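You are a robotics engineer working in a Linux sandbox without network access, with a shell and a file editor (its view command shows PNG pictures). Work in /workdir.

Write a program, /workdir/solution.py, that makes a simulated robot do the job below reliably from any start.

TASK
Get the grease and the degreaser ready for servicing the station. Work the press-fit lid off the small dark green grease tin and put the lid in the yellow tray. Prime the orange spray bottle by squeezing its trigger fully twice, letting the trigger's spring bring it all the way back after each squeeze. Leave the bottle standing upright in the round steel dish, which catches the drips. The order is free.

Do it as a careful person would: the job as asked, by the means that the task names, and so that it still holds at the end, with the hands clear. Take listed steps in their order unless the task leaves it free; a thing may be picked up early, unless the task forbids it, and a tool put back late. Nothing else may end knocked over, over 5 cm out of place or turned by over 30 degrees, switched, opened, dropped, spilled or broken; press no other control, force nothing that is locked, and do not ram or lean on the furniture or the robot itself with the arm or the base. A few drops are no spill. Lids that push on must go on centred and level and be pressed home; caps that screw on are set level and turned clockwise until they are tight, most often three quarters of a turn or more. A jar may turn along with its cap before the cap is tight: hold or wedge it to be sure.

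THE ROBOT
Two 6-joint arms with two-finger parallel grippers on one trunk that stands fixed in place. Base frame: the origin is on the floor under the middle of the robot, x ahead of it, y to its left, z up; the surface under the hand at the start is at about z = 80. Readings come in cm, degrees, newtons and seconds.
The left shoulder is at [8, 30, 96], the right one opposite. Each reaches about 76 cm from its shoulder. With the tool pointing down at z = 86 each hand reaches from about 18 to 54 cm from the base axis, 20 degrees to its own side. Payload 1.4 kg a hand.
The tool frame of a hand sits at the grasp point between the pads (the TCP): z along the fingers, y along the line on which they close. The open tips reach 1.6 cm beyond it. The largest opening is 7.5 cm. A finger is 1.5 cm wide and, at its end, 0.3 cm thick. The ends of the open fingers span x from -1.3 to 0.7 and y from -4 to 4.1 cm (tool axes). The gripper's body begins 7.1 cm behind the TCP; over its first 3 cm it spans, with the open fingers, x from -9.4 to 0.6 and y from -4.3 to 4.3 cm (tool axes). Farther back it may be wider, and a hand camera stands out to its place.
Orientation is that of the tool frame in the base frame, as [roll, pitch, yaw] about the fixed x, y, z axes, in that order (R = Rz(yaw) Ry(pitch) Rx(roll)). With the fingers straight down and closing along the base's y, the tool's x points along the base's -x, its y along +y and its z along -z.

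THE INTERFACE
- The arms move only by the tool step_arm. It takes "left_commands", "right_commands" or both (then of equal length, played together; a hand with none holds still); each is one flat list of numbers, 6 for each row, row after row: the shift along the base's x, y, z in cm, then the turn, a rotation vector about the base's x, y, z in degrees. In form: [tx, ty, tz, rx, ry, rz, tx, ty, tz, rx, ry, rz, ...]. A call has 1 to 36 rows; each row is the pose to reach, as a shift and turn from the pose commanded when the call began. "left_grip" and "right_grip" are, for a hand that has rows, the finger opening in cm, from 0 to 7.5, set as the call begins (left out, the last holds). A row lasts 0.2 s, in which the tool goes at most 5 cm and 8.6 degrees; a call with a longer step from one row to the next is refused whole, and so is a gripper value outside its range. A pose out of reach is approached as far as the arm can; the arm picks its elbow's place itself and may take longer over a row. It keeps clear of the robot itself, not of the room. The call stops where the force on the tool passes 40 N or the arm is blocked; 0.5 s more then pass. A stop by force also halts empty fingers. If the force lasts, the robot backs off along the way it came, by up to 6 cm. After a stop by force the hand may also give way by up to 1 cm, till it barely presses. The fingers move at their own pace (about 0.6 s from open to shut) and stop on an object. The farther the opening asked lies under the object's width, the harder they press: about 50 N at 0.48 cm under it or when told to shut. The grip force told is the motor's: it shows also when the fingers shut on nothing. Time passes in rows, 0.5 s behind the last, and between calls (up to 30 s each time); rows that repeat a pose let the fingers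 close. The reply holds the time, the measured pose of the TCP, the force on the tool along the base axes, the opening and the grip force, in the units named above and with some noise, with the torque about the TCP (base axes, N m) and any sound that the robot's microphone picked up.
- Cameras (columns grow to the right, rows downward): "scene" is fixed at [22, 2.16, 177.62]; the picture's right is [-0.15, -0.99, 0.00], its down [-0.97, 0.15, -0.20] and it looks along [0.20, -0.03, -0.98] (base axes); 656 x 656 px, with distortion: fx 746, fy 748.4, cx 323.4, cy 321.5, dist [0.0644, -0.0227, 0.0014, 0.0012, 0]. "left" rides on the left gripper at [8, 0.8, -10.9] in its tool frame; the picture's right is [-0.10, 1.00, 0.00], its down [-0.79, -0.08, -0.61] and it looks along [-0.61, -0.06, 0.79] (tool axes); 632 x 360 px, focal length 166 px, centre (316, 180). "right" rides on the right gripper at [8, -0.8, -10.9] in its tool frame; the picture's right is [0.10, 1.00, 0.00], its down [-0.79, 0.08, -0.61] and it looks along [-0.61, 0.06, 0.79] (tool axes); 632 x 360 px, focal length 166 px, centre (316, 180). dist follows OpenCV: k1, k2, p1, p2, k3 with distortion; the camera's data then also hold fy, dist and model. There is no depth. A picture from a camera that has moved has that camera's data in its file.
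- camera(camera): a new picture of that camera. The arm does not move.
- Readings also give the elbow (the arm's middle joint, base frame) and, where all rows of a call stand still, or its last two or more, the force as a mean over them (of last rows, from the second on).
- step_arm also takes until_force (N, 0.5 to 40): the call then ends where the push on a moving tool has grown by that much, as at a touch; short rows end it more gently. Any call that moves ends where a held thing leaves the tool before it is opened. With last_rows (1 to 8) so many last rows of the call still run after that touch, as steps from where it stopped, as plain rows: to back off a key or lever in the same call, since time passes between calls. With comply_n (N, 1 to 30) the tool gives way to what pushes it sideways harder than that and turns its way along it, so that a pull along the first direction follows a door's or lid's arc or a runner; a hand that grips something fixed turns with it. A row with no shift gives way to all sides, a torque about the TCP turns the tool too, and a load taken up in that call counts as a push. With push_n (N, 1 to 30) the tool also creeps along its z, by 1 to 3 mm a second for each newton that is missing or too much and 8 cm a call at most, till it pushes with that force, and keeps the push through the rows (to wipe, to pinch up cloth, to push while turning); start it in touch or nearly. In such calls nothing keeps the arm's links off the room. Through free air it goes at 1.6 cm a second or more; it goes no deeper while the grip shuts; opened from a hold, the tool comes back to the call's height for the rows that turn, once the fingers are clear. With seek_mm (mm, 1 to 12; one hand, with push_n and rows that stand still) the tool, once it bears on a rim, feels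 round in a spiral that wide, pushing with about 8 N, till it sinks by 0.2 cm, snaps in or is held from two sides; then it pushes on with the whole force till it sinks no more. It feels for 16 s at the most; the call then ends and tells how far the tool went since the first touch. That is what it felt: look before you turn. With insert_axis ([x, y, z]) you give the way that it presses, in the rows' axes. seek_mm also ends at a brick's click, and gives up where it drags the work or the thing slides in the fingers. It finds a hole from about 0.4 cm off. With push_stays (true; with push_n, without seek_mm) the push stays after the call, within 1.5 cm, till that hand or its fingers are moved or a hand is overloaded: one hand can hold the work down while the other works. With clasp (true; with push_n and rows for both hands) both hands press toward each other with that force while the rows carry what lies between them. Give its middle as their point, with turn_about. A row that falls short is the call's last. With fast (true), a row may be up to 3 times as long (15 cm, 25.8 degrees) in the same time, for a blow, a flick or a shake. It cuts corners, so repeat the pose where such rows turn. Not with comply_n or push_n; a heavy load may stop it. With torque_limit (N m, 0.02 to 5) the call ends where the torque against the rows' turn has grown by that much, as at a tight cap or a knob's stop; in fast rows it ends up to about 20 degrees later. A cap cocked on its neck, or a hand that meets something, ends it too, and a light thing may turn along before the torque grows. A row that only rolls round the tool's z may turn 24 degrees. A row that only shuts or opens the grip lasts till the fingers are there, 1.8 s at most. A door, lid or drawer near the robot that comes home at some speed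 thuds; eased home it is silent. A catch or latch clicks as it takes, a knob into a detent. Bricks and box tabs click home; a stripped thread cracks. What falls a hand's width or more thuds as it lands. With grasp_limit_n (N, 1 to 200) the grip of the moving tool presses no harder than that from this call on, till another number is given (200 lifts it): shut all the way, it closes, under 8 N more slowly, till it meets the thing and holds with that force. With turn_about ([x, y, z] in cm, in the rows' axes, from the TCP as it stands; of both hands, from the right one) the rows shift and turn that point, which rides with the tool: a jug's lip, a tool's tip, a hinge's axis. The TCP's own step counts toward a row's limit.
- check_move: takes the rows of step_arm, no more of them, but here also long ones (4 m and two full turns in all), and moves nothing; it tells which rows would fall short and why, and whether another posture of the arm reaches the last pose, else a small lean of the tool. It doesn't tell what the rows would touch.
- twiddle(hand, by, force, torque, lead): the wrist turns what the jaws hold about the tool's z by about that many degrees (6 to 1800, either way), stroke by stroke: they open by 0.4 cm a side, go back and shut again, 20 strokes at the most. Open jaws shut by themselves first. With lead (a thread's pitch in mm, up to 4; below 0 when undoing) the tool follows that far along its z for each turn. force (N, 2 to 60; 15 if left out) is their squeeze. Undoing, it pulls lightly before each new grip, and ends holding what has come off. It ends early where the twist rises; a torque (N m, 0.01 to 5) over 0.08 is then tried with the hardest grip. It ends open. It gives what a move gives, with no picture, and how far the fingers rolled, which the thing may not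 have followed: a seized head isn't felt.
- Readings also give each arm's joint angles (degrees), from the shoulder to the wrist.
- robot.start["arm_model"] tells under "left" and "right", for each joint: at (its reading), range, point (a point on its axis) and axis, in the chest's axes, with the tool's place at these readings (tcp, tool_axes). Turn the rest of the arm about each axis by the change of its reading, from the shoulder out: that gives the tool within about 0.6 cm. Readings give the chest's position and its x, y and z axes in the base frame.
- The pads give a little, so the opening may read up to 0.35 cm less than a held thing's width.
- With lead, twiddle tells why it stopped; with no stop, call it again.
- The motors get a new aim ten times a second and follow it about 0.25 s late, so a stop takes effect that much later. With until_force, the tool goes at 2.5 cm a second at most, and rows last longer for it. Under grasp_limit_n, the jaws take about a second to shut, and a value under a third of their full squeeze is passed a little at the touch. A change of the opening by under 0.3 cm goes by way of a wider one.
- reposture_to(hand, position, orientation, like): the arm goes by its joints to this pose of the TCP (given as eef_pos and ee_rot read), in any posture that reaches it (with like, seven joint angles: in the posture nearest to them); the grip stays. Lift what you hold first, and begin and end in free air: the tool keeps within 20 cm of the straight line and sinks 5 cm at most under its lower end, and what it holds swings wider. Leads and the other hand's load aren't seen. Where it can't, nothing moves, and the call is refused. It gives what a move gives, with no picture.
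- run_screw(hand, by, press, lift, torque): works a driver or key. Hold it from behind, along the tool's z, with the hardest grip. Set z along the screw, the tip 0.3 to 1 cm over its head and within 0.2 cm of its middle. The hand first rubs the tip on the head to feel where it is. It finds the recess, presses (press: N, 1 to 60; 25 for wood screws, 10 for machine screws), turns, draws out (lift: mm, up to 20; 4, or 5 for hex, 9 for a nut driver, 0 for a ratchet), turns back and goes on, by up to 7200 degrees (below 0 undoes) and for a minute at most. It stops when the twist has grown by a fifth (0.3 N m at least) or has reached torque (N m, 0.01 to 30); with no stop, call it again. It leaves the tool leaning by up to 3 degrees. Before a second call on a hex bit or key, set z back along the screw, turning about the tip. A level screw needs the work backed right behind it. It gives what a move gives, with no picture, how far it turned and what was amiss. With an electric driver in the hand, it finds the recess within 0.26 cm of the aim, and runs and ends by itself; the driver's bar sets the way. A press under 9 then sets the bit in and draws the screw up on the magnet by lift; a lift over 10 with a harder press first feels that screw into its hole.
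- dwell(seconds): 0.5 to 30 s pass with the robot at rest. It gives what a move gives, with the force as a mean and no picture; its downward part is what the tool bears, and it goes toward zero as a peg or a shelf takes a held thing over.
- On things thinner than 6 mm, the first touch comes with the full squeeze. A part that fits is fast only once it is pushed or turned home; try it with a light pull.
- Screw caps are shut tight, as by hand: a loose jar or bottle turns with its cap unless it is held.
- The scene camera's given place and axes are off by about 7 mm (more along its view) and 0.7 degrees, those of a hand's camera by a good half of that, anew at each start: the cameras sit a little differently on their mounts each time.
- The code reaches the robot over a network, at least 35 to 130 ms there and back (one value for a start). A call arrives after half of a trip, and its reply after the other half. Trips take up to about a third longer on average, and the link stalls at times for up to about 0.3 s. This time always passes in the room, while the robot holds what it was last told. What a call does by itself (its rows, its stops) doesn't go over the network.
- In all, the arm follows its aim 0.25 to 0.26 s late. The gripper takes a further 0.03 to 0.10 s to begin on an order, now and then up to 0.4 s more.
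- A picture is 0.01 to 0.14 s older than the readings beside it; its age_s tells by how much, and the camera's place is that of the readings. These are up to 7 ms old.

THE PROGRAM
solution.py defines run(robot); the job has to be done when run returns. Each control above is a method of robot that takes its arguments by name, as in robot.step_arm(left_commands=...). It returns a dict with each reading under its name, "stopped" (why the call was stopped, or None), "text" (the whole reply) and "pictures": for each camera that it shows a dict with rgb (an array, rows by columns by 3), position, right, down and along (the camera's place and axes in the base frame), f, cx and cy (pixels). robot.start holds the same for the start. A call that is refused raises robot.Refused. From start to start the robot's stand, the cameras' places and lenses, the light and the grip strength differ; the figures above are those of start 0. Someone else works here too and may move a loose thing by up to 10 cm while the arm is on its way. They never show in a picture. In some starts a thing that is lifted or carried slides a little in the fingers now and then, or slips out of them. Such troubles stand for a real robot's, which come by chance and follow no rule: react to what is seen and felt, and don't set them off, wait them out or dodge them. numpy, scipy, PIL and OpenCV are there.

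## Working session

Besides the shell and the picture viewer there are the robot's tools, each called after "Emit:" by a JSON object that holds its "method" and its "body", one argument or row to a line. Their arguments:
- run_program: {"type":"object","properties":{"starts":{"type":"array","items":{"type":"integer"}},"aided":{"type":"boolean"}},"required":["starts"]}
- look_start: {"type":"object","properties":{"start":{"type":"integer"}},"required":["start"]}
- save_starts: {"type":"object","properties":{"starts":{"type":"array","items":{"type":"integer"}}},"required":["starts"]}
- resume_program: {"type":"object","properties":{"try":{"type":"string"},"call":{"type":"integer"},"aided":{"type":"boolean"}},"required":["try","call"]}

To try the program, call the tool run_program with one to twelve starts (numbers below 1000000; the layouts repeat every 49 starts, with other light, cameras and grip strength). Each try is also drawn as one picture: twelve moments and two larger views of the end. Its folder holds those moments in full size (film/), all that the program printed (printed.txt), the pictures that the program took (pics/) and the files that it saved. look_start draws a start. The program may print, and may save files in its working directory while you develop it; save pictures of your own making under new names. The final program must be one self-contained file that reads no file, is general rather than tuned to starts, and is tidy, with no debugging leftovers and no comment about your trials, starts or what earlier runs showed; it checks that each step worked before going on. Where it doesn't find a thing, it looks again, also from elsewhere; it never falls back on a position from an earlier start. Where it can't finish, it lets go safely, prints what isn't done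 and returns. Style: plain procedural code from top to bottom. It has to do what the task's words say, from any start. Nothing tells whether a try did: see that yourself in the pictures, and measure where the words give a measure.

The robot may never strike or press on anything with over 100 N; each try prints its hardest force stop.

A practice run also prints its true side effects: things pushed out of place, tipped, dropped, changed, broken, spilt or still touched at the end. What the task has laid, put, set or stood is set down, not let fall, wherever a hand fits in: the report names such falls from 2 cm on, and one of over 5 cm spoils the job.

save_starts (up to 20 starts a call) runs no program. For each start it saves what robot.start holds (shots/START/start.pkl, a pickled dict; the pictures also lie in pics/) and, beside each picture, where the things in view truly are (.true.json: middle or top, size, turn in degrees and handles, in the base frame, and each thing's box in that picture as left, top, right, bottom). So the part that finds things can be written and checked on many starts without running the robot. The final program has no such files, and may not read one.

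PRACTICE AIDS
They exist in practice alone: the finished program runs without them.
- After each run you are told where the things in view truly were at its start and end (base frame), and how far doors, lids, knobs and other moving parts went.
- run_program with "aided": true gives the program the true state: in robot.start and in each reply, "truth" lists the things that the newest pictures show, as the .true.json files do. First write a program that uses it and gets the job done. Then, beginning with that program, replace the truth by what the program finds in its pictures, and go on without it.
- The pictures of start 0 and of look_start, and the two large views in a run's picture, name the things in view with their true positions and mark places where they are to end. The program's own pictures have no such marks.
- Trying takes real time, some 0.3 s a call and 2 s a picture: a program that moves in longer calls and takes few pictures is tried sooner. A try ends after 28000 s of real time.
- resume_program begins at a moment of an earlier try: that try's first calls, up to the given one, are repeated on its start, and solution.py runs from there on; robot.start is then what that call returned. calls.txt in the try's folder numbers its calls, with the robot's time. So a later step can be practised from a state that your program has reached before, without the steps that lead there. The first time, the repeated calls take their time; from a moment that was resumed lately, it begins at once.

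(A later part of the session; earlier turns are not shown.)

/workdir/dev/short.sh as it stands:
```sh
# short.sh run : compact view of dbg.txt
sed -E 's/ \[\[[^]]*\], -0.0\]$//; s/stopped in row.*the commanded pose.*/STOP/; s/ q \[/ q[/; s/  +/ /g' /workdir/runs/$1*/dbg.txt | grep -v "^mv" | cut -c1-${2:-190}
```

View /workdir/runs/038_start9/film.png

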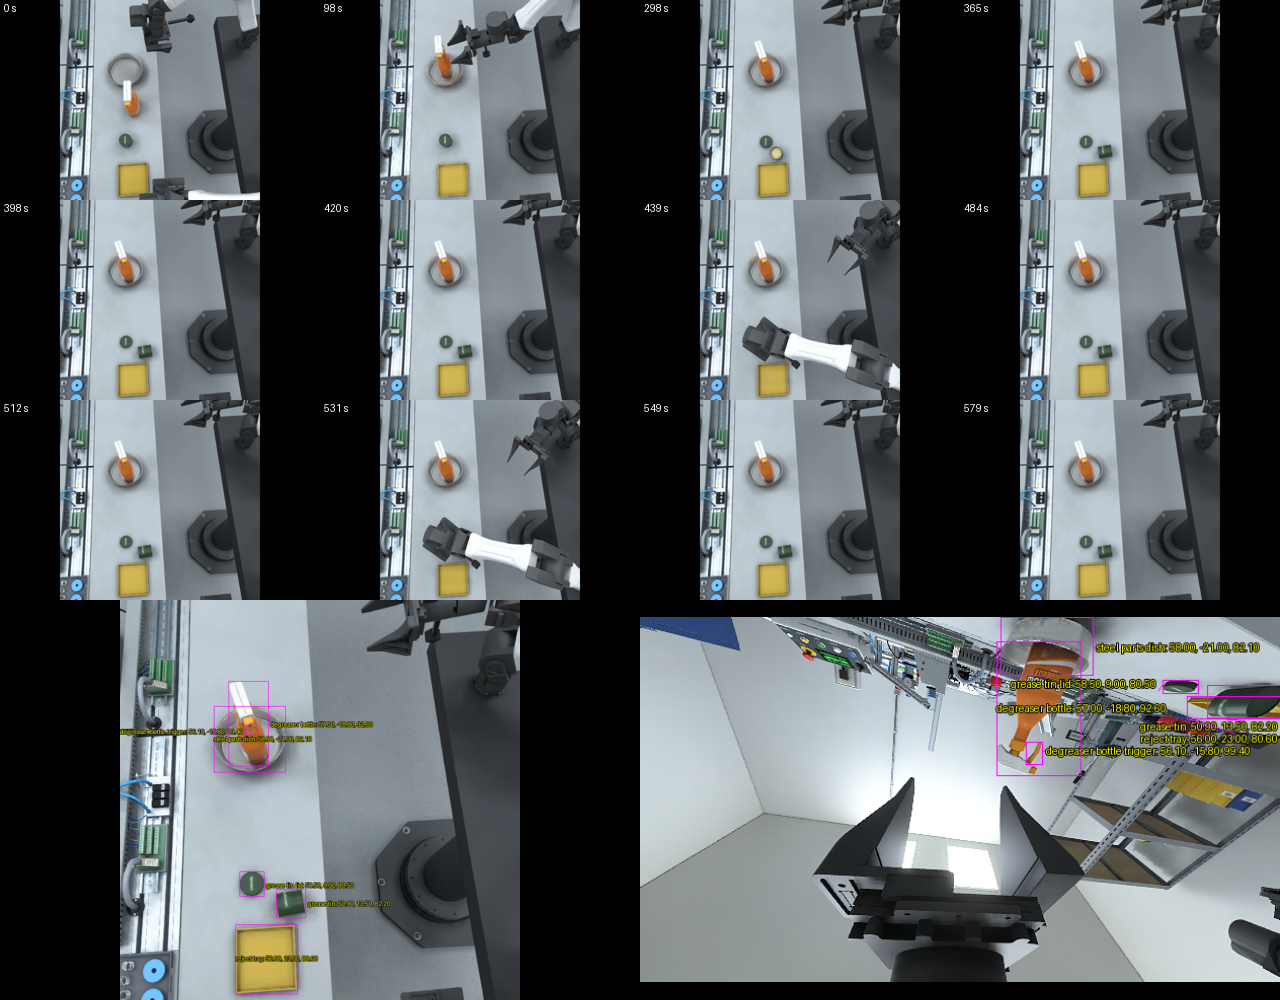

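Emit:
{"method": "run_program", "body": {
  "starts": [116,118,119,120,121,122,123,124,125,126]
}}

```text
start 116: the program ran to its end; ended at 281 s after 252 calls; force stops 0; side effects: none; picture: runs/044_start116/film.png
truly, at the start (base frame, cm): grease tin middle [48.2, 9.0, 82.5], turned -90.0 degrees; degreaser bottle trigger middle [45.2, -1.1, 98.0], turned to -0.0 degrees (shut 0.0, open 20.0); degreaser bottle middle [45.2, -4.2, 91.2], turned -90.0 degrees; parts dish top [48.0, -21.0, 81.4], turned -90.0 degrees; reject tray middle [46.0, 23.0, 80.6], turned -90.0 degrees; steel parts dish middle [48.0, -21.0, 82.1], turned -90.0 degrees; grease tin lid middle [48.2, 9.0, 84.8], turned -90.0 degrees; spare end cap middle [66.5, 28.7, 80.7], turned -90.0 degrees; wide-bore cylinder body middle [66.6, 35.5, 81.5], turned 82.0 degrees; spare end cap middle [66.5, 23.7, 80.7], turned -90.0 degrees; wide-bore cylinder body middle [66.4, 40.4, 81.5], turned -136.0 degrees; upper coils middle [71.5, 29.9, 81.7], slid to 0.0 (shut 0.0, open 0.8); upper coils middle [71.5, 27.5, 81.7], slid to 0.0 (shut 0.0, open 0.8); coil spring middle [71.5, 29.9, 80.9], turned 153.0 degrees; coil spring middle [71.5, 27.5, 80.9], turned -12.0 degrees; upper coils middle [71.2, 22.5, 81.7], slid to 0.0 (shut 0.0, open 0.8)
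truly, at the end (base frame, cm): grease tin middle [48.1, 8.9, 82.5], turned -92.0 degrees; degreaser bottle trigger middle [47.8, -14.9, 99.4], turned to -0.0 degrees (shut 0.0, open 20.0); degreaser bottle middle [47.8, -17.9, 92.6], turned -90.0 degrees; parts dish top [48.0, -21.0, 81.4], turned -90.0 degrees; steel parts dish middle [48.0, -21.0, 82.1], turned -90.0 degrees; reject tray middle [46.0, 23.0, 80.6], turned -90.0 degrees; grease tin lid middle [46.9, 22.8, 80.8], turned -60.0 degrees; wide-bore cylinder body middle [66.6, 35.5, 81.5], turned 82.0 degrees; wide-bore cylinder body middle [66.4, 40.4, 81.5], turned -136.0 degrees; spare end cap middle [66.5, 28.7, 80.7], turned -90.0 degrees; spare end cap middle [66.5, 23.7, 80.7], turned -90.0 degrees; wide-bore cylinder body middle [66.5, 45.7, 81.5], turned 46.0 degrees; upper coils middle [71.5, 29.9, 81.7], slid to 0.0 (shut 0.0, open 0.8); narrow-bore cylinder body middle [71.6, 35.3, 81.5], turned -42.0 degrees; upper coils middle [71.5, 27.5, 81.7], slid to 0.0 (shut 0.0, open 0.8); coil spring middle [71.5, 29.9, 80.9], turned 153.0 degrees
truly, parts that move: degreaser bottle trigger turns from 0 (shut) to 20 (open) degrees: -0 at the start, -0 to 20 on the way, -0 at the end; upper coils slides from 0 (shut) to 8 (open) mm: 0 at the start, 0 to 0 on the way, 0 at the end; spring feeder slide slides from 0 (shut) to 66 (open) mm: 0 at the start, 0 to 0 on the way, 0 at the end
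t 66.5 # 25 Starting a step anew: the right camera did not find the bottle where it was expected
t 277.0 # 84 The job is done.

start 118: the program ran to its end; ended at 237 s after 212 calls; force stops 0; side effects: none; picture: runs/044_start118/film.png
truly, at the start (base frame, cm): grease tin middle [48.2, 4.0, 82.5], turned -90.0 degrees; degreaser bottle trigger middle [45.2, -6.1, 98.0], turned to -0.0 degrees (shut 0.0, open 20.0); degreaser bottle middle [45.2, -9.2, 91.2], turned -90.0 degrees; parts dish top [48.0, -26.0, 81.4], turned -90.0 degrees; steel parts dish middle [48.0, -26.0, 82.1], turned -90.0 degrees; reject tray middle [46.0, 18.0, 80.6], turned -90.0 degrees; grease tin lid middle [48.2, 4.0, 84.8], turned -90.0 degrees; wide-bore cylinder body middle [66.6, 30.5, 81.5], turned 82.0 degrees; wide-bore cylinder body middle [66.4, 35.4, 81.5], turned -136.0 degrees; spare end cap middle [66.5, 23.7, 80.7], turned -90.0 degrees; wide-bore cylinder body middle [66.5, 40.7, 81.5], turned 46.0 degrees; spare end cap middle [66.5, 18.7, 80.7], turned -90.0 degrees; wide-bore cylinder body middle [66.5, 45.3, 81.5], turned -99.0 degrees; narrow-bore cylinder body middle [71.6, 30.3, 81.5], turned -42.0 degrees; upper coils middle [71.5, 24.9, 81.7], slid to 0.0 (shut 0.0, open 0.8); coil spring middle [71.5, 24.9, 80.9], turned 153.0 degrees
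truly, at the end (base frame, cm): grease tin middle [48.3, 4.0, 82.5], turned -90.0 degrees; degreaser bottle trigger middle [48.0, -22.6, 99.4], turned to -0.0 degrees (shut 0.0, open 20.0); degreaser bottle middle [47.9, -25.6, 92.6], turned -92.0 degrees; steel parts dish middle [48.0, -26.0, 82.1], turned -90.0 degrees; grease tin lid middle [46.5, 18.1, 80.8], turned -65.0 degrees; reject tray middle [46.0, 18.0, 80.6], turned -90.0 degrees; wide-bore cylinder body middle [66.4, 35.4, 81.5], turned -136.0 degrees; wide-bore cylinder body middle [66.6, 30.5, 81.5], turned 82.0 degrees; wide-bore cylinder body middle [66.5, 40.7, 81.5], turned 46.0 degrees; spare end cap middle [66.5, 23.7, 80.7], turned -90.0 degrees; wide-bore cylinder body middle [66.5, 45.3, 81.5], turned -99.0 degrees; spare end cap middle [66.5, 18.7, 80.7], turned -90.0 degrees; narrow-bore cylinder body middle [71.5, 35.6, 81.5], turned 164.0 degrees; narrow-bore cylinder body middle [71.6, 30.3, 81.5], turned -42.0 degrees; narrow-bore cylinder body middle [71.7, 40.5, 81.5], turned -116.0 degrees; tray of empty bodies middle [71.5, 38.0, 80.6], turned -90.0 degrees
truly, parts that move: degreaser bottle trigger turns from 0 (shut) to 20 (open) degrees: -0 at the start, -0 to 20 on the way, -0 at the end; upper coils slides from 0 (shut) to 8 (open) mm: 0 at the start, 0 to 0 on the way, 0 at the end; spring feeder slide slides from 0 (shut) to 66 (open) mm: 0 at the start, 0 to 0 on the way, 0 at the end
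t 231.2 # 69 The job is done.

start 119: the program ran to its end; ended at 256 s after 231 calls; force stops 0; side effects: none; picture: runs/044_start119/film.png
truly, at the start (base frame, cm): grease tin middle [58.2, 9.0, 82.5], turned -90.0 degrees; degreaser bottle trigger middle [55.2, -1.1, 98.0], turned to -0.0 degrees (shut 0.0, open 20.0); degreaser bottle middle [55.2, -4.2, 91.2], turned -90.0 degrees; parts dish top [58.0, -21.0, 81.4], turned -90.0 degrees; reject tray middle [56.0, 23.0, 80.6], turned -90.0 degrees; steel parts dish middle [58.0, -21.0, 82.1], turned -90.0 degrees; grease tin lid middle [58.2, 9.0, 84.8], turned -90.0 degrees; spare end cap middle [76.5, 28.7, 80.7], turned -90.0 degrees; wide-bore cylinder body middle [76.6, 35.5, 81.5], turned 82.0 degrees; spare end cap middle [76.5, 23.7, 80.7], turned -90.0 degrees; wide-bore cylinder body middle [76.4, 40.4, 81.5], turned -136.0 degrees; wide-bore cylinder body middle [76.5, 45.7, 81.5], turned 46.0 degrees; upper coils middle [81.5, 29.9, 81.7], slid to 0.0 (shut 0.0, open 0.8); upper coils middle [81.5, 27.5, 81.7], slid to 0.0 (shut 0.0, open 0.8); coil spring middle [81.5, 29.9, 80.9], turned 153.0 degrees; coil spring middle [81.5, 27.5, 80.9], turned -12.0 degrees
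truly, at the end (base frame, cm): grease tin middle [58.4, 9.0, 82.5], turned -81.0 degrees; degreaser bottle trigger middle [58.2, -18.0, 99.4], turned to -0.0 degrees (shut 0.0, open 20.0); degreaser bottle middle [58.1, -21.1, 92.6], turned -93.0 degrees; reject tray middle [56.1, 23.6, 80.6], turned -90.0 degrees; grease tin lid middle [56.7, 23.3, 80.8], turned -52.0 degrees; steel parts dish middle [58.0, -21.0, 82.1], turned -90.0 degrees
truly, parts that move: degreaser bottle trigger turns from 0 (shut) to 20 (open) degrees: -0 at the start, -0 to 20 on the way, -0 at the end; upper coils slides from 0 (shut) to 8 (open) mm: 0 at the start, 0 to 0 on the way, 0 at the end; spring feeder slide slides from 0 (shut) to 66 (open) mm: 0 at the start, 0 to 0 on the way, 0 at the end
t 252.8 # 76 The job is done.

start 120: the program ran to its end; ended at 260 s after 226 calls; force stops 0; side effects: none; picture: runs/044_start120/film.png
truly, at the start (base frame, cm): grease tin middle [53.2, 14.0, 82.5], turned -90.0 degrees; degreaser bottle trigger middle [50.2, 3.9, 98.0], turned to -0.0 degrees (shut 0.0, open 20.0); degreaser bottle middle [50.2, 0.8, 91.2], turned -90.0 degrees; parts dish top [53.0, -16.0, 81.4], turned -90.0 degrees; reject tray middle [51.0, 28.0, 80.6], turned -90.0 degrees; steel parts dish middle [53.0, -16.0, 82.1], turned -90.0 degrees; grease tin lid middle [53.2, 14.0, 84.8], turned -90.0 degrees; spare end cap middle [71.5, 28.7, 80.7], turned -90.0 degrees; spare end cap middle [71.5, 33.7, 80.7], turned -90.0 degrees; wide-bore cylinder body middle [71.6, 40.5, 81.5], turned 82.0 degrees; wide-bore cylinder body middle [71.4, 45.4, 81.5], turned -136.0 degrees; upper coils middle [76.2, 27.5, 81.7], slid to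 0.0 (shut 0.0, open 0.8); coil spring middle [76.2, 27.5, 80.9], turned 76.0 degrees; upper coils middle [76.5, 32.5, 81.7], slid to 0.0 (shut 0.0, open 0.8); upper coils middle [76.7, 30.0, 81.7], slid to 0.0 (shut 0.0, open 0.8); coil spring middle [76.5, 32.5, 80.9], turned -12.0 degrees
truly, at the end (base frame, cm): grease tin middle [52.9, 14.0, 82.5], turned -90.0 degrees; degreaser bottle trigger middle [53.4, -12.1, 99.4], turned to -0.0 degrees (shut 0.0, open 20.0); degreaser bottle middle [53.3, -15.1, 92.6], turned -91.0 degrees; grease tin lid middle [51.1, 28.3, 80.8], turned -62.0 degrees; reject tray middle [51.0, 28.3, 80.6], turned -90.0 degrees; steel parts dish middle [53.0, -16.0, 82.1], turned -90.0 degrees; spare end cap middle [71.5, 33.7, 80.7], turned -90.0 degrees; wide-bore cylinder body middle [71.6, 40.5, 81.5], turned 82.0 degrees; spare end cap middle [71.5, 28.7, 80.7], turned -90.0 degrees
truly, parts that move: degreaser bottle trigger turns from 0 (shut) to 20 (open) degrees: -0 at the start, -0 to 20 on the way, -0 at the end; upper coils slides from 0 (shut) to 8 (open) mm: 0 at the start, 0 to 0 on the way, 0 at the end; spring feeder slide slides from 0 (shut) to 66 (open) mm: 0 at the start, 0 to 0 on the way, 0 at the end
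t 256.5 # 72 The job is done.

start 121: the program ran to its end; ended at 305 s after 258 calls; force stops 0; side effects: none; picture: runs/044_start121/film.png
truly, at the start (base frame, cm): grease tin middle [53.2, 9.0, 82.5], turned -90.0 degrees; degreaser bottle trigger middle [50.2, -1.1, 98.0], turned to -0.0 degrees (shut 0.0, open 20.0); degreaser bottle middle [50.2, -4.2, 91.2], turned -90.0 degrees; parts dish top [53.0, -21.0, 81.4], turned -90.0 degrees; reject tray middle [51.0, 23.0, 80.6], turned -90.0 degrees; steel parts dish middle [53.0, -21.0, 82.1], turned -90.0 degrees; grease tin lid middle [53.2, 9.0, 84.8], turned -90.0 degrees; spare end cap middle [71.5, 28.7, 80.7], turned -90.0 degrees; wide-bore cylinder body middle [71.6, 35.5, 81.5], turned 82.0 degrees; spare end cap middle [71.5, 23.7, 80.7], turned -90.0 degrees; wide-bore cylinder body middle [71.4, 40.4, 81.5], turned -136.0 degrees; wide-bore cylinder body middle [71.5, 45.7, 81.5], turned 46.0 degrees; upper coils middle [76.5, 29.9, 81.7], slid to 0.0 (shut 0.0, open 0.8); upper coils middle [76.5, 27.5, 81.7], slid to 0.0 (shut 0.0, open 0.8); coil spring middle [76.5, 29.9, 80.9], turned 153.0 degrees; coil spring middle [76.5, 27.5, 80.9], turned -12.0 degrees
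truly, at the end (base frame, cm): grease tin middle [53.2, 9.0, 82.5], turned -91.0 degrees; degreaser bottle trigger middle [53.1, -16.9, 99.4], turned to -0.0 degrees (shut 0.0, open 20.0); degreaser bottle middle [52.9, -20.0, 92.6], turned -93.0 degrees; grease tin lid middle [50.4, 23.5, 80.8], turned -64.0 degrees; reject tray middle [51.0, 23.0, 80.6], turned -90.0 degrees; steel parts dish middle [53.0, -21.0, 82.1], turned -90.0 degrees; wide-bore cylinder body middle [71.6, 35.5, 81.5], turned 82.0 degrees; wide-bore cylinder body middle [71.4, 40.4, 81.5], turned -136.0 degrees
truly, parts that move: degreaser bottle trigger turns from 0 (shut) to 20 (open) degrees: -0 at the start, -0 to 20 on the way, -0 at the end; upper coils slides from 0 (shut) to 8 (open) mm: 0 at the start, 0 to 0 on the way, 0 at the end; spring feeder slide slides from 0 (shut) to 66 (open) mm: 0 at the start, 0 to 0 on the way, 0 at the end
t 300.2 # 78 The job is done.

start 122: the program ran to its end; ended at 260 s after 223 calls; force stops 0; side effects: none; picture: runs/044_start122/film.png
truly, at the start (base frame, cm): grease tin middle [48.2, 9.0, 82.5], turned -90.0 degrees; degreaser bottle trigger middle [45.2, -1.1, 98.0], turned to -0.0 degrees (shut 0.0, open 20.0); degreaser bottle middle [45.2, -4.2, 91.2], turned -90.0 degrees; parts dish top [48.0, -21.0, 81.4], turned -90.0 degrees; reject tray middle [46.0, 23.0, 80.6], turned -90.0 degrees; steel parts dish middle [48.0, -21.0, 82.1], turned -90.0 degrees; grease tin lid middle [48.2, 9.0, 84.8], turned -90.0 degrees; spare end cap middle [66.5, 28.7, 80.7], turned -90.0 degrees; wide-bore cylinder body middle [66.6, 35.5, 81.5], turned 82.0 degrees; spare end cap middle [66.5, 23.7, 80.7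], turned -90.0 degrees; wide-bore cylinder body middle [66.5, 45.7, 81.5], turned 46.0 degrees; upper coils middle [71.5, 29.9, 81.7], slid to 0.0 (shut 0.0, open 0.8); upper coils middle [71.5, 27.5, 81.7], slid to 0.0 (shut 0.0, open 0.8); coil spring middle [71.5, 29.9, 80.9], turned 153.0 degrees; coil spring middle [71.5, 27.5, 80.9], turned -12.0 degrees; narrow-bore cylinder body middle [71.6, 35.3, 81.5], turned -42.0 degrees
truly, at the end (base frame, cm): grease tin middle [48.5, 9.2, 82.5], turned -90.0 degrees; degreaser bottle trigger middle [48.0, -17.3, 99.4], turned to -0.0 degrees (shut 0.0, open 20.0); degreaser bottle middle [48.0, -20.4, 92.6], turned -89.0 degrees; grease tin lid middle [46.7, 23.7, 80.8], turned -63.0 degrees; reject tray middle [46.1, 23.5, 80.6], turned -90.0 degrees; steel parts dish middle [48.0, -21.0, 82.1], turned -90.0 degrees; wide-bore cylinder body middle [66.6, 35.5, 81.5], turned 82.0 degrees; wide-bore cylinder body middle [66.4, 40.4, 81.5], turned -136.0 degrees; spare end cap middle [66.5, 28.7, 80.7], turned -90.0 degrees; spare end cap middle [66.5, 23.7, 80.7], turned -90.0 degrees; upper coils middle [71.5, 29.9, 81.7], slid to 0.0 (shut 0.0, open 0.8); narrow-bore cylinder body middle [71.6, 35.3, 81.5], turned -42.0 degrees; upper coils middle [71.5, 27.5, 81.7], slid to 0.0 (shut 0.0, open 0.8); coil spring middle [71.5, 29.9, 80.9], turned 153.0 degrees; narrow-bore cylinder body middle [71.5, 40.6, 81.5], turned 164.0 degrees; coil spring middle [71.5, 27.5, 80.9], turned -12.0 degrees
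truly, parts that move: degreaser bottle trigger turns from 0 (shut) to 20 (open) degrees: -0 at the start, -0 to 20 on the way, -0 at the end; upper coils slides from 0 (shut) to 8 (open) mm: 0 at the start, 0 to 0 on the way, 0 at the end; spring feeder slide slides from 0 (shut) to 66 (open) mm: 0 at the start, 0 to 0 on the way, 0 at the end
t 255.6 # 72 The job is done.

start 123: the program ran to its end; ended at 262 s after 237 calls; force stops 0; side effects: none; picture: runs/044_start123/film.png
truly, at the start (base frame, cm): grease tin middle [53.2, 4.0, 82.5], turned -90.0 degrees; degreaser bottle trigger middle [50.2, -6.1, 98.0], turned to -0.0 degrees (shut 0.0, open 20.0); degreaser bottle middle [50.2, -9.2, 91.2], turned -90.0 degrees; parts dish top [53.0, -26.0, 81.4], turned -90.0 degrees; steel parts dish middle [53.0, -26.0, 82.1], turned -90.0 degrees; reject tray middle [51.0, 18.0, 80.6], turned -90.0 degrees; grease tin lid middle [53.2, 4.0, 84.8], turned -90.0 degrees; wide-bore cylinder body middle [71.6, 30.5, 81.5], turned 82.0 degrees; wide-bore cylinder body middle [71.4, 35.4, 81.5], turned -136.0 degrees; spare end cap middle [71.5, 23.7, 80.7], turned -90.0 degrees; wide-bore cylinder body middle [71.5, 40.7, 81.5], turned 46.0 degrees; spare end cap middle [71.5, 18.7, 80.7], turned -90.0 degrees; wide-bore cylinder body middle [71.5, 45.3, 81.5], turned -99.0 degrees; narrow-bore cylinder body middle [76.6, 30.3, 81.5], turned -42.0 degrees; upper coils middle [76.5, 24.9, 81.7], slid to 0.0 (shut 0.0, open 0.8); coil spring middle [76.5, 24.9, 80.9], turned 153.0 degrees
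truly, at the end (base frame, cm): grease tin middle [53.3, 3.9, 82.5], turned -91.0 degrees; degreaser bottle trigger middle [52.9, -22.1, 99.4], turned to -0.0 degrees (shut 0.0, open 20.0); degreaser bottle middle [52.8, -25.1, 92.6], turned -92.0 degrees; steel parts dish middle [53.0, -26.0, 82.1], turned -90.0 degrees; grease tin lid middle [51.4, 17.9, 80.8], turned -64.0 degrees; reject tray middle [51.1, 18.3, 80.6], turned -90.0 degrees; wide-bore cylinder body middle [71.4, 35.4, 81.5], turned -136.0 degrees; wide-bore cylinder body middle [71.6, 30.5, 81.5], turned 82.0 degrees; wide-bore cylinder body middle [71.5, 40.7, 81.5], turned 46.0 degrees
truly, parts that move: degreaser bottle trigger turns from 0 (shut) to 20 (open) degrees: -0 at the start, -0 to 20 on the way, -0 at the end; upper coils slides from 0 (shut) to 8 (open) mm: 0 at the start, 0 to 0 on the way, 0 at the end; spring feeder slide slides from 0 (shut) to 66 (open) mm: 0 at the start, 0 to 0 on the way, 0 at the end
t 258.6 # 74 The job is done.

start 124: the program ran to its end; ended at 277 s after 246 calls; force stops 0; side effects: none; picture: runs/044_start124/film.png
truly, at the start (base frame, cm): grease tin middle [48.2, 4.0, 82.5], turned -90.0 degrees; degreaser bottle trigger middle [45.2, -6.1, 98.0], turned to -0.0 degrees (shut 0.0, open 20.0); degreaser bottle middle [45.2, -9.2, 91.2], turned -90.0 degrees; parts dish top [48.0, -26.0, 81.4], turned -90.0 degrees; steel parts dish middle [48.0, -26.0, 82.1], turned -90.0 degrees; reject tray middle [46.0, 18.0, 80.6], turned -90.0 degrees; grease tin lid middle [48.2, 4.0, 84.8], turned -90.0 degrees; wide-bore cylinder body middle [66.6, 30.5, 81.5], turned 82.0 degrees; wide-bore cylinder body middle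 [66.4, 35.4, 81.5], turned -136.0 degrees; spare end cap middle [66.5, 23.7, 80.7], turned -90.0 degrees; wide-bore cylinder body middle [66.5, 40.7, 81.5], turned 46.0 degrees; spare end cap middle [66.5, 18.7, 80.7], turned -90.0 degrees; wide-bore cylinder body middle [66.5, 45.3, 81.5], turned -99.0 degrees; narrow-bore cylinder body middle [71.6, 30.3, 81.5], turned -42.0 degrees; upper coils middle [71.5, 24.9, 81.7], slid to 0.0 (shut 0.0, open 0.8); narrow-bore cylinder body middle [71.5, 35.6, 81.5], turned 164.0 degrees
truly, at the end (base frame, cm): grease tin middle [48.1, 3.9, 82.5], turned -91.0 degrees; degreaser bottle trigger middle [47.9, -21.8, 99.4], turned to -0.0 degrees (shut 0.0, open 20.0); degreaser bottle middle [48.0, -24.9, 92.6], turned -89.0 degrees; steel parts dish middle [48.0, -26.0, 82.1], turned -90.0 degrees; grease tin lid middle [47.1, 18.5, 80.8], turned -66.0 degrees; reject tray middle [46.0, 18.0, 80.6], turned -90.0 degrees; wide-bore cylinder body middle [66.4, 35.4, 81.5], turned -136.0 degrees; wide-bore cylinder body middle [66.6, 30.5, 81.5], turned 82.0 degrees; wide-bore cylinder body middle [66.5, 40.7, 81.5], turned 46.0 degrees; spare end cap middle [66.5, 23.7, 80.7], turned -90.0 degrees; wide-bore cylinder body middle [66.5, 45.3, 81.5], turned -99.0 degrees; spare end cap middle [66.5, 18.7, 80.7], turned -90.0 degrees; narrow-bore cylinder body middle [71.5, 35.6, 81.5], turned 164.0 degrees; narrow-bore cylinder body middle [71.6, 30.3, 81.5], turned -42.0 degrees; upper coils middle [71.5, 24.9, 81.7], slid to 0.0 (shut 0.0, open 0.8); narrow-bore cylinder body middle [71.7, 40.5, 81.5], turned -116.0 degrees
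truly, parts that move: degreaser bottle trigger turns from 0 (shut) to 20 (open) degrees: -0 at the start, -0 to 20 on the way, -0 at the end; upper coils slides from 0 (shut) to 8 (open) mm: 0 at the start, 0 to 0 on the way, 0 at the end; spring feeder slide slides from 0 (shut) to 66 (open) mm: 0 at the start, 0 to 0 on the way, 0 at the end
t 273.3 # 79 The job is done.

start 125: the program ran to its end; ended at 291 s after 259 calls; force stops 0; side effects: none; picture: runs/044_start125/film.png
truly, at the start (base frame, cm): grease tin middle [58.2, 9.0, 82.5], turned -90.0 degrees; degreaser bottle trigger middle [55.2, -1.1, 98.0], turned to -0.0 degrees (shut 0.0, open 20.0); degreaser bottle middle [55.2, -4.2, 91.2], turned -90.0 degrees; parts dish top [58.0, -21.0, 81.4], turned -90.0 degrees; reject tray middle [56.0, 23.0, 80.6], turned -90.0 degrees; steel parts dish middle [58.0, -21.0, 82.1], turned -90.0 degrees; grease tin lid middle [58.2, 9.0, 84.8], turned -90.0 degrees; spare end cap middle [76.5, 28.7, 80.7], turned -90.0 degrees; wide-bore cylinder body middle [76.6, 35.5, 81.5], turned 82.0 degrees; spare end cap middle [76.5, 23.7, 80.7], turned -90.0 degrees; wide-bore cylinder body middle [76.4, 40.4, 81.5], turned -136.0 degrees; wide-bore cylinder body middle [76.5, 45.7, 81.5], turned 46.0 degrees; upper coils middle [81.5, 29.9, 81.7], slid to 0.0 (shut 0.0, open 0.8); upper coils middle [81.5, 27.5, 81.7], slid to 0.0 (shut 0.0, open 0.8); coil spring middle [81.5, 29.9, 80.9], turned 153.0 degrees; coil spring middle [81.5, 27.5, 80.9], turned -12.0 degrees
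truly, at the end (base frame, cm): grease tin middle [58.3, 8.9, 82.5], turned -91.0 degrees; degreaser bottle trigger middle [57.5, -16.8, 99.4], turned to -0.0 degrees (shut 0.0, open 20.0); degreaser bottle middle [57.6, -19.9, 92.6], turned -88.0 degrees; reject tray middle [56.0, 23.0, 80.6], turned -90.0 degrees; grease tin lid middle [57.0, 22.8, 80.8], turned -62.0 degrees; steel parts dish middle [58.0, -21.0, 82.1], turned -90.0 degrees
truly, parts that move: degreaser bottle trigger turns from 0 (shut) to 20 (open) degrees: -0 at the start, -0 to 20 on the way, -0 at the end; upper coils slides from 0 (shut) to 8 (open) mm: 0 at the start, 0 to 0 on the way, 0 at the end; spring feeder slide slides from 0 (shut) to 66 (open) mm: 0 at the start, 0 to 0 on the way, 0 at the end
t 287.5 # 78 The job is done.

start 126: the program ran to its end; ended at 272 s after 244 calls; force stops 0; side effects: none; picture: runs/044_start126/film.png
truly, at the start (base frame, cm): grease tin middle [53.2, 14.0, 82.5], turned -90.0 degrees; degreaser bottle trigger middle [50.2, 3.9, 98.0], turned to -0.0 degrees (shut 0.0, open 20.0); degreaser bottle middle [50.2, 0.8, 91.2], turned -90.0 degrees; parts dish top [53.0, -16.0, 81.4], turned -90.0 degrees; reject tray middle [51.0, 28.0, 80.6], turned -90.0 degrees; steel parts dish middle [53.0, -16.0, 82.1], turned -90.0 degrees; grease tin lid middle [53.2, 14.0, 84.8], turned -90.0 degrees; spare end cap middle [71.5, 28.7, 80.7], turned -90.0 degrees; spare end cap middle [71.5, 33.7, 80.7], turned -90.0 degrees; wide-bore cylinder body middle [71.6, 40.5, 81.5], turned 82.0 degrees; wide-bore cylinder body middle [71.4, 45.4, 81.5], turned -136.0 degrees; upper coils middle [76.2, 27.5, 81.7], slid to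 0.0 (shut 0.0, open 0.8); coil spring middle [76.2, 27.5, 80.9], turned 76.0 degrees; upper coils middle [76.5, 32.5, 81.7], slid to 0.0 (shut 0.0, open 0.8); upper coils middle [76.7, 30.0, 81.7], slid to 0.0 (shut 0.0, open 0.8); coil spring middle [76.5, 32.5, 80.9], turned -12.0 degrees
truly, at the end (base frame, cm): grease tin middle [53.2, 13.9, 82.5], turned -91.0 degrees; degreaser bottle trigger middle [53.3, -12.3, 99.4], turned to -0.0 degrees (shut 0.0, open 20.0); degreaser bottle middle [53.2, -15.3, 92.6], turned -92.0 degrees; grease tin lid middle [50.9, 27.2, 80.8], turned -60.0 degrees; reject tray middle [51.0, 27.8, 80.6], turned -90.0 degrees; steel parts dish middle [53.0, -16.0, 82.1], turned -90.0 degrees; spare end cap middle [71.5, 33.7, 80.7], turned -90.0 degrees; wide-bore cylinder body middle [71.6, 40.5, 81.5], turned 82.0 degrees
truly, parts that move: degreaser bottle trigger turns from 0 (shut) to 20 (open) degrees: -0 at the start, -0 to 20 on the way, -0 at the end; upper coils slides from 0 (shut) to 8 (open) mm: 0 at the start, 0 to 0 on the way, 0 at the end; spring feeder slide slides from 0 (shut) to 66 (open) mm: 0 at the start, 0 to 0 on the way, 0 at the end
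t 268.5 # 74 The job is done.
```

```bash
cd /workdir/dev; sed -E 's/  +/ /g' /workdir/runs/044_start116*/dbg.txt | awk '/^grip r/{c++} c==1' | cut -c1-175 | grep -v "^mv.* w 7" | head -78
```

```text
grip r t 26.1 p [43.42, -4.19, 96.68] F [-2.9, -2.9, 0.4] w 3.23 32.4 q [50, 14, 137, -56, 140, 11] 
see#8 t 26.1 r bottle [44.27 -2.69 82.09] [-0.59 -5.77] 90 | 0.67 d 0.2 tip [-0.02 -0.9 14.55] w 3.23 
mv r 27.9 n 2 by [-0.18 -0.07 1.45] [ 0.7 -1.3 -0.1] lag [ 0. -0.1 1.1 0.4 -1.1 -0.1] p [43.32 -4.08 96.86] q [50.3, 14.1, 137.0, -55.3, 139.7, 10.7] w 3.23
mv r 29.2 n 3 by [-0.08 -0.18 2.77] [ 0.8 -1.3 -0.3] lag [ 0.5 0.3 3.6 4.9 -4.5 -0.9] p [42.82 -4.7 97.12] q [50.3, 10.9, 137.0, -48.8, 139.2, 9.5] w 3.23
mv r 31.0 n 6 by [0.42 0.44 7.51] [ 4.5 -3.4 -0.7] lag [ 0.3 0.3 4.8 7.2 -6. -1.1] p [ 43.43 -4.21 103.39] q [50.2, 3.9, 129.8, -37.6, 139.8, 9.5] w 3.23
see#9 t 31.0 r bottle [44.32 -3.09 88.77] [-0.5 -4.33] 90 | 0.69 d 0.1 tip [-0.01 -0.83 14.55] w 3.23 
watch 0.55 0.46 [ 48.75 -21. 80. ] 
mv r 35.8 n 12 by [ 2.69 -16.81 1.23] [ 2.2 -1.4 -0.2] lag [ 0.5 0.2 4.9 3.8 -8.9 -0. ] p [ 45.94 -20.93 104.56] q [19.9, -15.6, 143.3, -31.9, 110.8, 12.3] w 3.23
see#11 t 35.8 r bottle [ 46.55 -18.46 90.13] [ 0.92 -9.62] 88 | 0.67 d 0.1 tip [-0.03 -0.75 14.5 ] w 3.23 
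watch 0.60 0.48 [ 48.75 -21.25 80. ] 
mv r 41.8 n 8 by [ -0.24 -0.23 -11.67] [-7.4 5.9 1.6] lag [ 0.1 -0.3 -0.9 -1. 1.8 -0.7] p [ 46.08 -20.71 98.65] q [19.3, -2.1, 155.0, -62.1, 107.9, 8.0] w 3.23
see#13 t 41.8 r bottle [ 47.52 -18.8 84.13] [-3.16 -7.33] 92 | 0.69 d 0.3 tip [-0.01 -0.97 14.59] w 3.23 
mv r 43.9 n 1 by [0. 0. 0.] [0 0 0] lag [ 0.1 -0.4 -0.6 -0.7 1.1 -1.1] p [ 46.06 -20.63 98.42] q [19.3, -2.2, 154.9, -61.3, 107.3, 7.9] w 3.55
see#14 t 43.9 r bottle [ 47.61 -18.89 84.08] [-2.76 -6.2 ] 92 | 0.67 d 0.1 tip [-0.14 -0.74 14.38] w 3.55 
mv r 45.5 n 1 by [0. 0. 0.] [0 0 0] lag [ 0.1 -0.4 -0.5 -0.7 1.1 -1.3] p [ 46.07 -20.55 98.26] q [19.3, -1.8, 154.9, -61.6, 107.2, 7.9] w 4.27
see#15 t 45.5 r bottle [ 47.53 -18.9 83.99] [-2.46 -4.63] 91 | 0.69 d 0.1 tip [-0.45 -0.74 14.29] w 4.27 
mv r 47.2 n 2 by [-0.01 0.52 0.47] [-0. 0. 0.] lag [ 0.1 -0.4 0.2 -0.4 0.3 -1.3] p [ 46.05 -20.1 98.1 ] q [20.3, -1.8, 154.3, -60.0, 108.3, 7.9] w 4.25
see#16 t 47.2 r bottle [ 47.6 -18.75 83.96] [-2.93 -3.55] 92 | 0.70 d 0.2 tip [-0.43 -0.76 14.11] w 4.25 
mv r 49.0 n 2 by [0.01 0.51 0.6 ] [-0. 0. 0.] lag [ 0.1 0. 0.7 0.1 -0.8 -0.5] p [ 46.02 -19.97 98.13] q [21.2, -2.5, 153.4, -57.3, 109.9, 8.0] w 4.25
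see#17 t 49.0 r bottle [ 47.65 -18.6 83.97] [-3.26 -3.65] 92 | 0.70 d 0.2 tip [-0.45 -0.76 14.1 ] w 4.25 
mv r 50.8 n 2 by [0.02 0.51 0.58] [-0. 0. 0.] lag [ 0.1 0.1 0.6 -0. -0.6 -0.3] p [ 46.06 -19.53 98.86] q [22.1, -3.6, 152.2, -55.2, 111.1, 8.0] w 4.25
see#18 t 50.8 r bottle [ 47.57 -18.47 83.94] [-2.45 -3.79] 91 | 0.69 d 0.1 tip [-0.06 -0.73 14.85] w 4.25 
mv r 52.2 n 1 by [-0.6 -0.01 0.03] [0. 0. 0.] lag [-0.3 -0. 0.1 -0.2 0. -0.3] p [ 45.86 -19.41 99.39] q [22.6, -4.7, 152.3, -54.9, 111.6, 8.0] w 4.25
mv r 53.2 n 1 by [-1.1 -0.14 -0.46] [-0.2 0.7 0. ] lag [-0.2 0. 0.2 0. -0.1 -0. ] p [ 44.64 -19.61 98.83] q [23.4, -6.9, 154.9, -54.4, 112.6, 8.0] w 4.25
mv r 54.0 n 1 by [-0.68 0.04 0.15] [ 0.2 -0.2 0.3] lag [-0.2 -0. -0.1 0.1 0.1 -0.1] p [ 44.02 -19.56 99.29] q [23.9, -9.2, 155.8, -53.5, 112.7, 8.0] w 4.25
mv r 54.8 n 1 by [-0.95 -0.03 -0.27] [ 0.1 0.3 -0.1] lag [-0.2 0. 0.1 0.4 -0.2 -0.3] p [ 43.02 -19.61 98.79] q [24.7, -10.9, 157.9, -53.1, 113.4, 8.0] w 4.25
mv r 55.6 n 1 by [-0.95 0. 0.29] [ 0.3 -0.3 -0.2] lag [-0.2 -0.1 -0.1 0.1 -0.1 -0.1] p [ 42.06 -19.51 99.24] q [26.2, -13.8, 159.2, -52.0, 115.3, 8.5] w 4.25
mv r 56.8 n 3 by [-5.98 -0.21 0.17] [-0.3 0.1 0.2] lag [-0.1 -0. 0. 0.1 -0.1 0.2] p [ 36.02 -19.76 99.32] q [34.8, -32.8, 167.9, -41.4, 124.0, 8.9] w 4.25
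mv r 57.8 n 2 by [-3.02 -3. 0. ] [0. 0. 0.] lag [ 0. -0.1 0.1 0.2 -0.5 0.4] p [ 32.88 -22.74 99.28] q [32.0, -54.1, 172.3, -24.0, 121.3, 8.8] w 4.25
mv r 59.2 n 4 by [ 0.12 -11.26 0.72] [-6.7 6.4 0.2] lag [ 0.1 -0.1 0. 0.1 0.5 -0.4] p [ 32.91 -33.99 100.04] q [-20.7, -58.6, 165.8, -7.4, 68.7, -3.4] w 4.25
find#19 dish 0.57 [ 48.25 -20.75 80. ] 0.0 
find#20 bottle 0.83 [ 48.46 -19.94 81.4 ] 92 
find#21 dish 0.57 [ 48.25 -20.75 80. ] 0.0 
find#22 bottle 0.83 [ 48.46 -19.94 81.4 ] 92 
find#23 bottle 0.82 [ 48.47 -19.95 81.4 ] 92 
see#24 t 66.5 r bottle [ 47.3 -18.6 85.86] [ 0.28 -4.18] 92 | 0.45 d 4.8 tip [ 0.92 9.2 10.07] w 7.51 
Starting a step anew: the right camera did not find the bottle where it was expected
 l t 66.5 p [31.18, 34.11, 98.98] F [1.1, -0.7, -0.4] w 7.48 0.1 q [-10, -17, 118, 55, 86, -9] 
 r t 66.5 p [36.53, -18.78, 96.01] F [-2.4, 1.4, -3.2] w 7.51 0.0 q [38, -12, 173, -70, 127, 1] 
('degreaser bottle', '') ('grease tin', '') ('grease tin lid', '')
note r t 73.9 p [34.83, -18.71, 96.12] F [3.7, 1.9, -1.0] w 7.51 0.0 q [41, -18, 175, -65, 130, 1] ['right hand out of reach, approached as far as the arm can: row 1 (row 1: j
note r t 74.7 p [34.69, -18.68, 96.26] F [2.8, 1.7, -1.0] w 7.51 0.0 q [42, -19, 175, -65, 131, 1] ['right hand out of reach, approached as far as the arm can: row 1 (row 1: j
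note r t 75.5 p [34.47, -18.64, 96.32] F [3.6, 2.4, -1.9] w 7.51 0.0 q [43, -19, 175, -65, 131, 1] ['right hand out of reach, approached as far as the arm can: row 1 (row 1: j
note r t 76.3 p [34.27, -18.51, 96.42] F [2.6, 1.4, -2.4] w 7.51 0.0 q [43, -20, 175, -64, 132, 1] ['right hand out of reach, approached as far as the arm can: row 1 (row 1: j
find#26 dish 0.57 [ 48.25 -20.75 80. ] 0.0 
find#27 bottle 0.83 [ 48.45 -19.93 81.4 ] 92 
find#28 bottle 0.83 [ 48.47 -19.95 81.4 ] 92 
see#29 t 83.0 r bottle [ 47.67 -18.31 84.55] [-5.17 -5.47] 92 | 0.77 d 3.6 tip [ 1.07 8.56 12.57] w 7.51 
see#30 t 87.9 r bottle [ 47.63 -18.47 84.12] [-4.76 -4.45] 92 | 0.71 d 0.5 tip [ 1.49 3.14 15.34] w 7.51 
see#31 t 89.5 r bottle [ 47.6 -18.56 83.94] [-4.53 -4.41] 92 | 0.68 d 0.2 tip [ 1.77 1.52 15.16] w 7.51 
see#32 t 91.2 r bottle [ 47.39 -18.64 83.84] [-3.25 -4.18] 92 | 0.63 d 0.2 tip [ 1.7 0.39 14.98] w 7.51 
see#33 t 95.8 r bottle [ 47.4 -18.64 83.83] [-3.26 -4.25] 92 | 0.61 d 0.0 tip [ 1.71 -0.92 14.82] w 7.51 
mv r 98.6 n 1 by [0. 0. 0.] [0 0 0] lag [ 0.2 0.1 0.5 0.7 -1. 0.1] p [ 45.84 -18.09 98.79] q [25.7, 5.7, 155.9, -77.4, 113.8, 2.2] w 6.69
note r t 100.8 p [45.92, -18.86, 98.72] F [-0.6, -1.2, 1.2] w 4.87 28.3 q [25, 5, 156, -77, 114, 1] ['heard: click']
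mv r 100.8 n 5 by [ 0.02 -0.5 -0.04] [0 0 0] lag [ 0.2 0.4 0.6 2.3 -1.3 0.9] p [ 45.92 -18.86 98.72] q [24.7, 5.4, 156.1, -76.8, 113.5, 0.8] w 4.87
squeeze r t 100.8 p [45.92, -18.86, 98.72] F [-0.6, -1.2, 1.2] w 4.87 28.3 q [25, 5, 156, -77, 114, 1] ['heard: click']
see#34 t 100.8 r bottle [ 47.29 -17.96 84.05] [-2.44 -6.13] 92 | 0.76 d 0.7 tip [ 0.7 -0.89 14.79] w 4.87 
mv r 103.0 n 1 by [-0.01 0.2 0.01] [0 0 0] lag [ 0.2 0.3 0.6 1.3 -1.2 0.6] p [ 45.88 -18.58 98.72] q [25.0, 5.4, 156.1, -76.9, 113.5, 1.7] w 5.8
mv r 104.3 n 1 by [-0.01 0.2 0.01] [0 0 0] lag [ 0.3 0. 0.7 1.1 -1.5 -0.3] p [ 45.74 -18.08 98.64] q [25.6, 5.3, 156.1, -76.5, 113.2, 2.0] w 6.21
mv r 105.7 n 1 by [-0.01 0.2 0.01] [0 0 0] lag [ 0.4 0. 0.7 1.1 -1.4 -0.6] p [ 45.7 -17.89 98.65] q [25.9, 5.3, 156.1, -76.6, 113.3, 2.0] w 6.8
see#35 t 106.5 r bottle [ 47.41 -17.73 83.79] [-4.62 -4.29] 92 | 0.65 d 0.9 tip [ 0.93 -1.13 15.09] w 7.48 
see#36 t 108.5 r bottle [ 47.22 -17.7 83.74] [-3.24 -4.33] 92 | 0.56 d 0.2 tip [ 1.74 -0.98 15.16] w 7.48 
mv r 110.3 n 1 by [0. 0. 0.] [0 0 0] lag [ 0.4 0.2 0.3 0.6 -0.9 0.3] p [ 45.68 -17.15 98.84] q [27.9, 6.3, 155.1, -77.4, 116.2, 2.0] w 6.68
note r t 113.5 p [45.93, -18.05, 98.79] F [0.6, 0.3, 1.1] w 4.94 27.4 q [27, 6, 155, -78, 117, 0] ['heard: click']
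mv r 113.5 n 6 by [ 0.02 -0.5 -0.04] [0 0 0] lag [ 0.1 0.6 0.3 2.3 -0.9 1.9] p [ 45.93 -18.05 98.79] q [27.0, 6.5, 155.2, -77.6, 116.7, 0.2] w 4.94
squeeze r t 113.5 p [45.93, -18.05, 98.79] F [0.6, 0.3, 1.1] w 4.94 27.4 q [27, 6, 155, -78, 117, 0] ['heard: click']
see#37 t 113.5 r bottle [ 47.17 -17.14 83.95] [-2.13 -6.23] 92 | 0.77 d 0.6 tip [ 0.71 -0.93 14.98] w 4.94 
mv r 115.7 n 1 by [-0.01 0.2 0.01] [0 0 0] lag [ 0.2 0.4 0.3 1.3 -0.8 0.9] p [ 45.88 -17.62 98.79] q [27.1, 6.5, 155.2, -77.6, 115.9, 1.2] w 5.88
mv r 117.0 n 1 by [-0.01 0.2 0.01] [0 0 0] lag [ 0.2 0.4 0.3 1.1 -0.7 0.6] p [ 45.81 -17.37 98.84] q [27.5, 6.6, 155.2, -77.8, 116.0, 1.4] w 6.22
mv r 118.4 n 1 by [-0.01 0.2 0.01] [0 0 0] lag [ 0.3 0.2 0.4 1.2 -0.9 -0.1] p [ 45.72 -17.03 98.76] q [27.9, 6.5, 155.1, -77.5, 115.7, 1.4] w 6.82
see#38 t 119.7 r bottle [ 47.15 -17.15 83.75] [-2.98 -4.34] 92 | 0.60 d 0.6 tip [ 1.43 -0.92 15.1 ] w 7.49 
note r t 126.9 p [35.03, -17.73, 98.54] F [3.2, 3.6, -4.7] w 7.49 0.0 q [44, -13, 175, -80, 132, -1] ['right hand out of reach, approached as far as the arm can: row 1 (row 1:
note r t 127.7 p [35.01, -18.76, 98.91] F [0.3, 1.3, 1.3] w 7.49 0.0 q [41, -21, 175, -70, 130, 0] ['right hand out of reach, approached as far as the arm can: row 1 (row 1: j
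find#39 open tin 0.34 [ 46.36 -27.37 80. ] 0 0.29 [50.39 26.84 80. ] 0 
find#40 tray 0.99 [46.54 23.43 80. ] 0 
find#41 dish 0.60 [ 48.5 -21. 80. ] 0.0 
find#42 tin 0.65 [ 68.25 -39.34 80. ] 0 0.58 [68.37 0.89 80. ] 0 1.00 [48.88 9.17 80. ] 0 
see#43 t 133.6 l tin [48.71 8.42 79.67] [ 0.32 -0.81] -37 | 0.94 d 0.8 tip [-3.17 0.81 11.56] w 7.48 
```

```bash
cd /workdir/runs; for d in 044_start*; do echo $d blocked $(grep -c "^note.*blocked" $d/dbg.txt) clicks $(grep -c "^squeeze.*click" $d/dbg.txt) gaps $(grep -c " gap " $d/dbg.txt) $(grep "^squeeze" $d/dbg.txt | grep -o " w [0-9.]*" | tr '\n' ' ') $(grep -o "heard: [a-z, ]*" $d/dbg.txt | sort | uniq -c | tr '\n' ' '); done
```

```text
044_start116 blocked 0 clicks 2 gaps 6 w 4.87 w 4.94 4 heard: click 2 heard: pop
044_start118 blocked 0 clicks 2 gaps 4 w 4.59 w 4.96 4 heard: click 1 heard: pop
044_start119 blocked 0 clicks 2 gaps 3 w 4.56 w 4.45 4 heard: click 1 heard: pop
044_start120 blocked 0 clicks 2 gaps 8 w 4.23 w 4.18 4 heard: click 1 heard: pop
044_start121 blocked 0 clicks 2 gaps 4 w 4.7 w 4.59 4 heard: click 1 heard: pop
044_start122 blocked 0 clicks 2 gaps 4 w 4.56 w 4.81 4 heard: click 1 heard: pop
044_start123 blocked 0 clicks 2 gaps 8 w 4.21 w 4.61 4 heard: click 1 heard: pop
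044_start124 blocked 0 clicks 2 gaps 5 w 5.02 w 4.71 4 heard: click 1 heard: pop
044_start125 blocked 0 clicks 2 gaps 5 w 4.66 w 4.64 4 heard: click 1 heard: pop
044_start126 blocked 0 clicks 2 gaps 4 w 4.64 w 4.99 4 heard: click 2 heard: pop
```

```bash
cd /workdir/dev; sh short.sh 038_start9 160 | grep " l tin" | head -7; for r in 013_start4 015_start4; do echo == $r; grep -A12 "left the tool" ../runs/$r/printed.txt | cut -c1-200 | head -24; done; grep -l " l lid " ../runs/*/dbg.txt ../runs/*/printed.txt
```

```text
see#45 t 155.2 l tin [57.78 9.39 78.15] [ 5.56 -1.92] -39 | 0.90 d 1.9 tip [-5.01 -0.65 12.07] w 7.51 [[58.2, 9.0, 82.5], -90.0, 0]
see#46 t 158.7 l tin [58.13 9.38 78.63] [ 5.72 -1.96] -39 | 0.87 d 0.6 tip [-2.47 -0.21 7.32] w 7.51 [[58.2, 9.0, 82.5], -90.0, 0]
see#47 t 162.8 l tin [58.31 9.32 78.88] [ 5.83 -1.98] -39 | 0.85 d 0.3 tip [-1.08 -0.14 5.42] w 7.51 [[58.2, 9.0, 82.5], -90.0, 0]
see#48 t 166.8 l tin [58.45 9.37 78.98] [ 5.65 -2.02] -39 | 0.81 d 0.2 tip [-0.09 -0.17 3.6 ] w 7.51 [[58.2, 9.0, 82.5], -90.0, 0]
see#49 t 169.1 l tin [58.51 9.49 79.01] [ 5.73 -2.1 ] -39 | 0.82 d 0.1 tip [ 0.02 -0.13 4.05] w 7.51 [[58.2, 9.0, 82.5], -90.0, 0]
see#50 t 172.7 l tin [58.37 9.32 79.05] [ 5.8 -2. ] -39 | 0.87 d 0.2 tip [-0.05 0.02 3.6 ] w 4.62 [[58.1, 8.9, 82.5], -90.0, 0]
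see#51 t 176.9 l tin [52.7 10.17 81.3 ] [20.22 18.5 ] -39 | 0.85 d 0.0 tip [-0.03 0.05 3.6 ] w 4.62 [[53.1, 10.8, 84.0], -86.0, 26]
== 013_start4
note       l t 187.4 p [52.88, 20.74, 96.3] F [0.6, 0.2, -1.2] w 0.02 44.1 q [-2, 40, 63, 59, 46, -20] stopped in row 3 (left hand): the held thing left the tool; the commanded pose is now the measure
Not done: the left arm was stopped: stopped in row 3 (left hand): the held thing left the tool; the commanded pose is now the measured one
== 015_start4
note       l t 187.3 p [52.88, 20.76, 96.42] F [0.4, -0.3, 0.3] w 0.0 43.8 q [-2, 40, 63, 59, 46, -20] stopped in row 3 (left hand): the held thing left the tool; the commanded pose is now the measure
TROUBLE the left arm was stopped: stopped in row 3 (left hand): the held thing left the tool; the commanded pose is now the measured one
../runs/018_start5/dbg.txt
../runs/038_start9/dbg.txt
```

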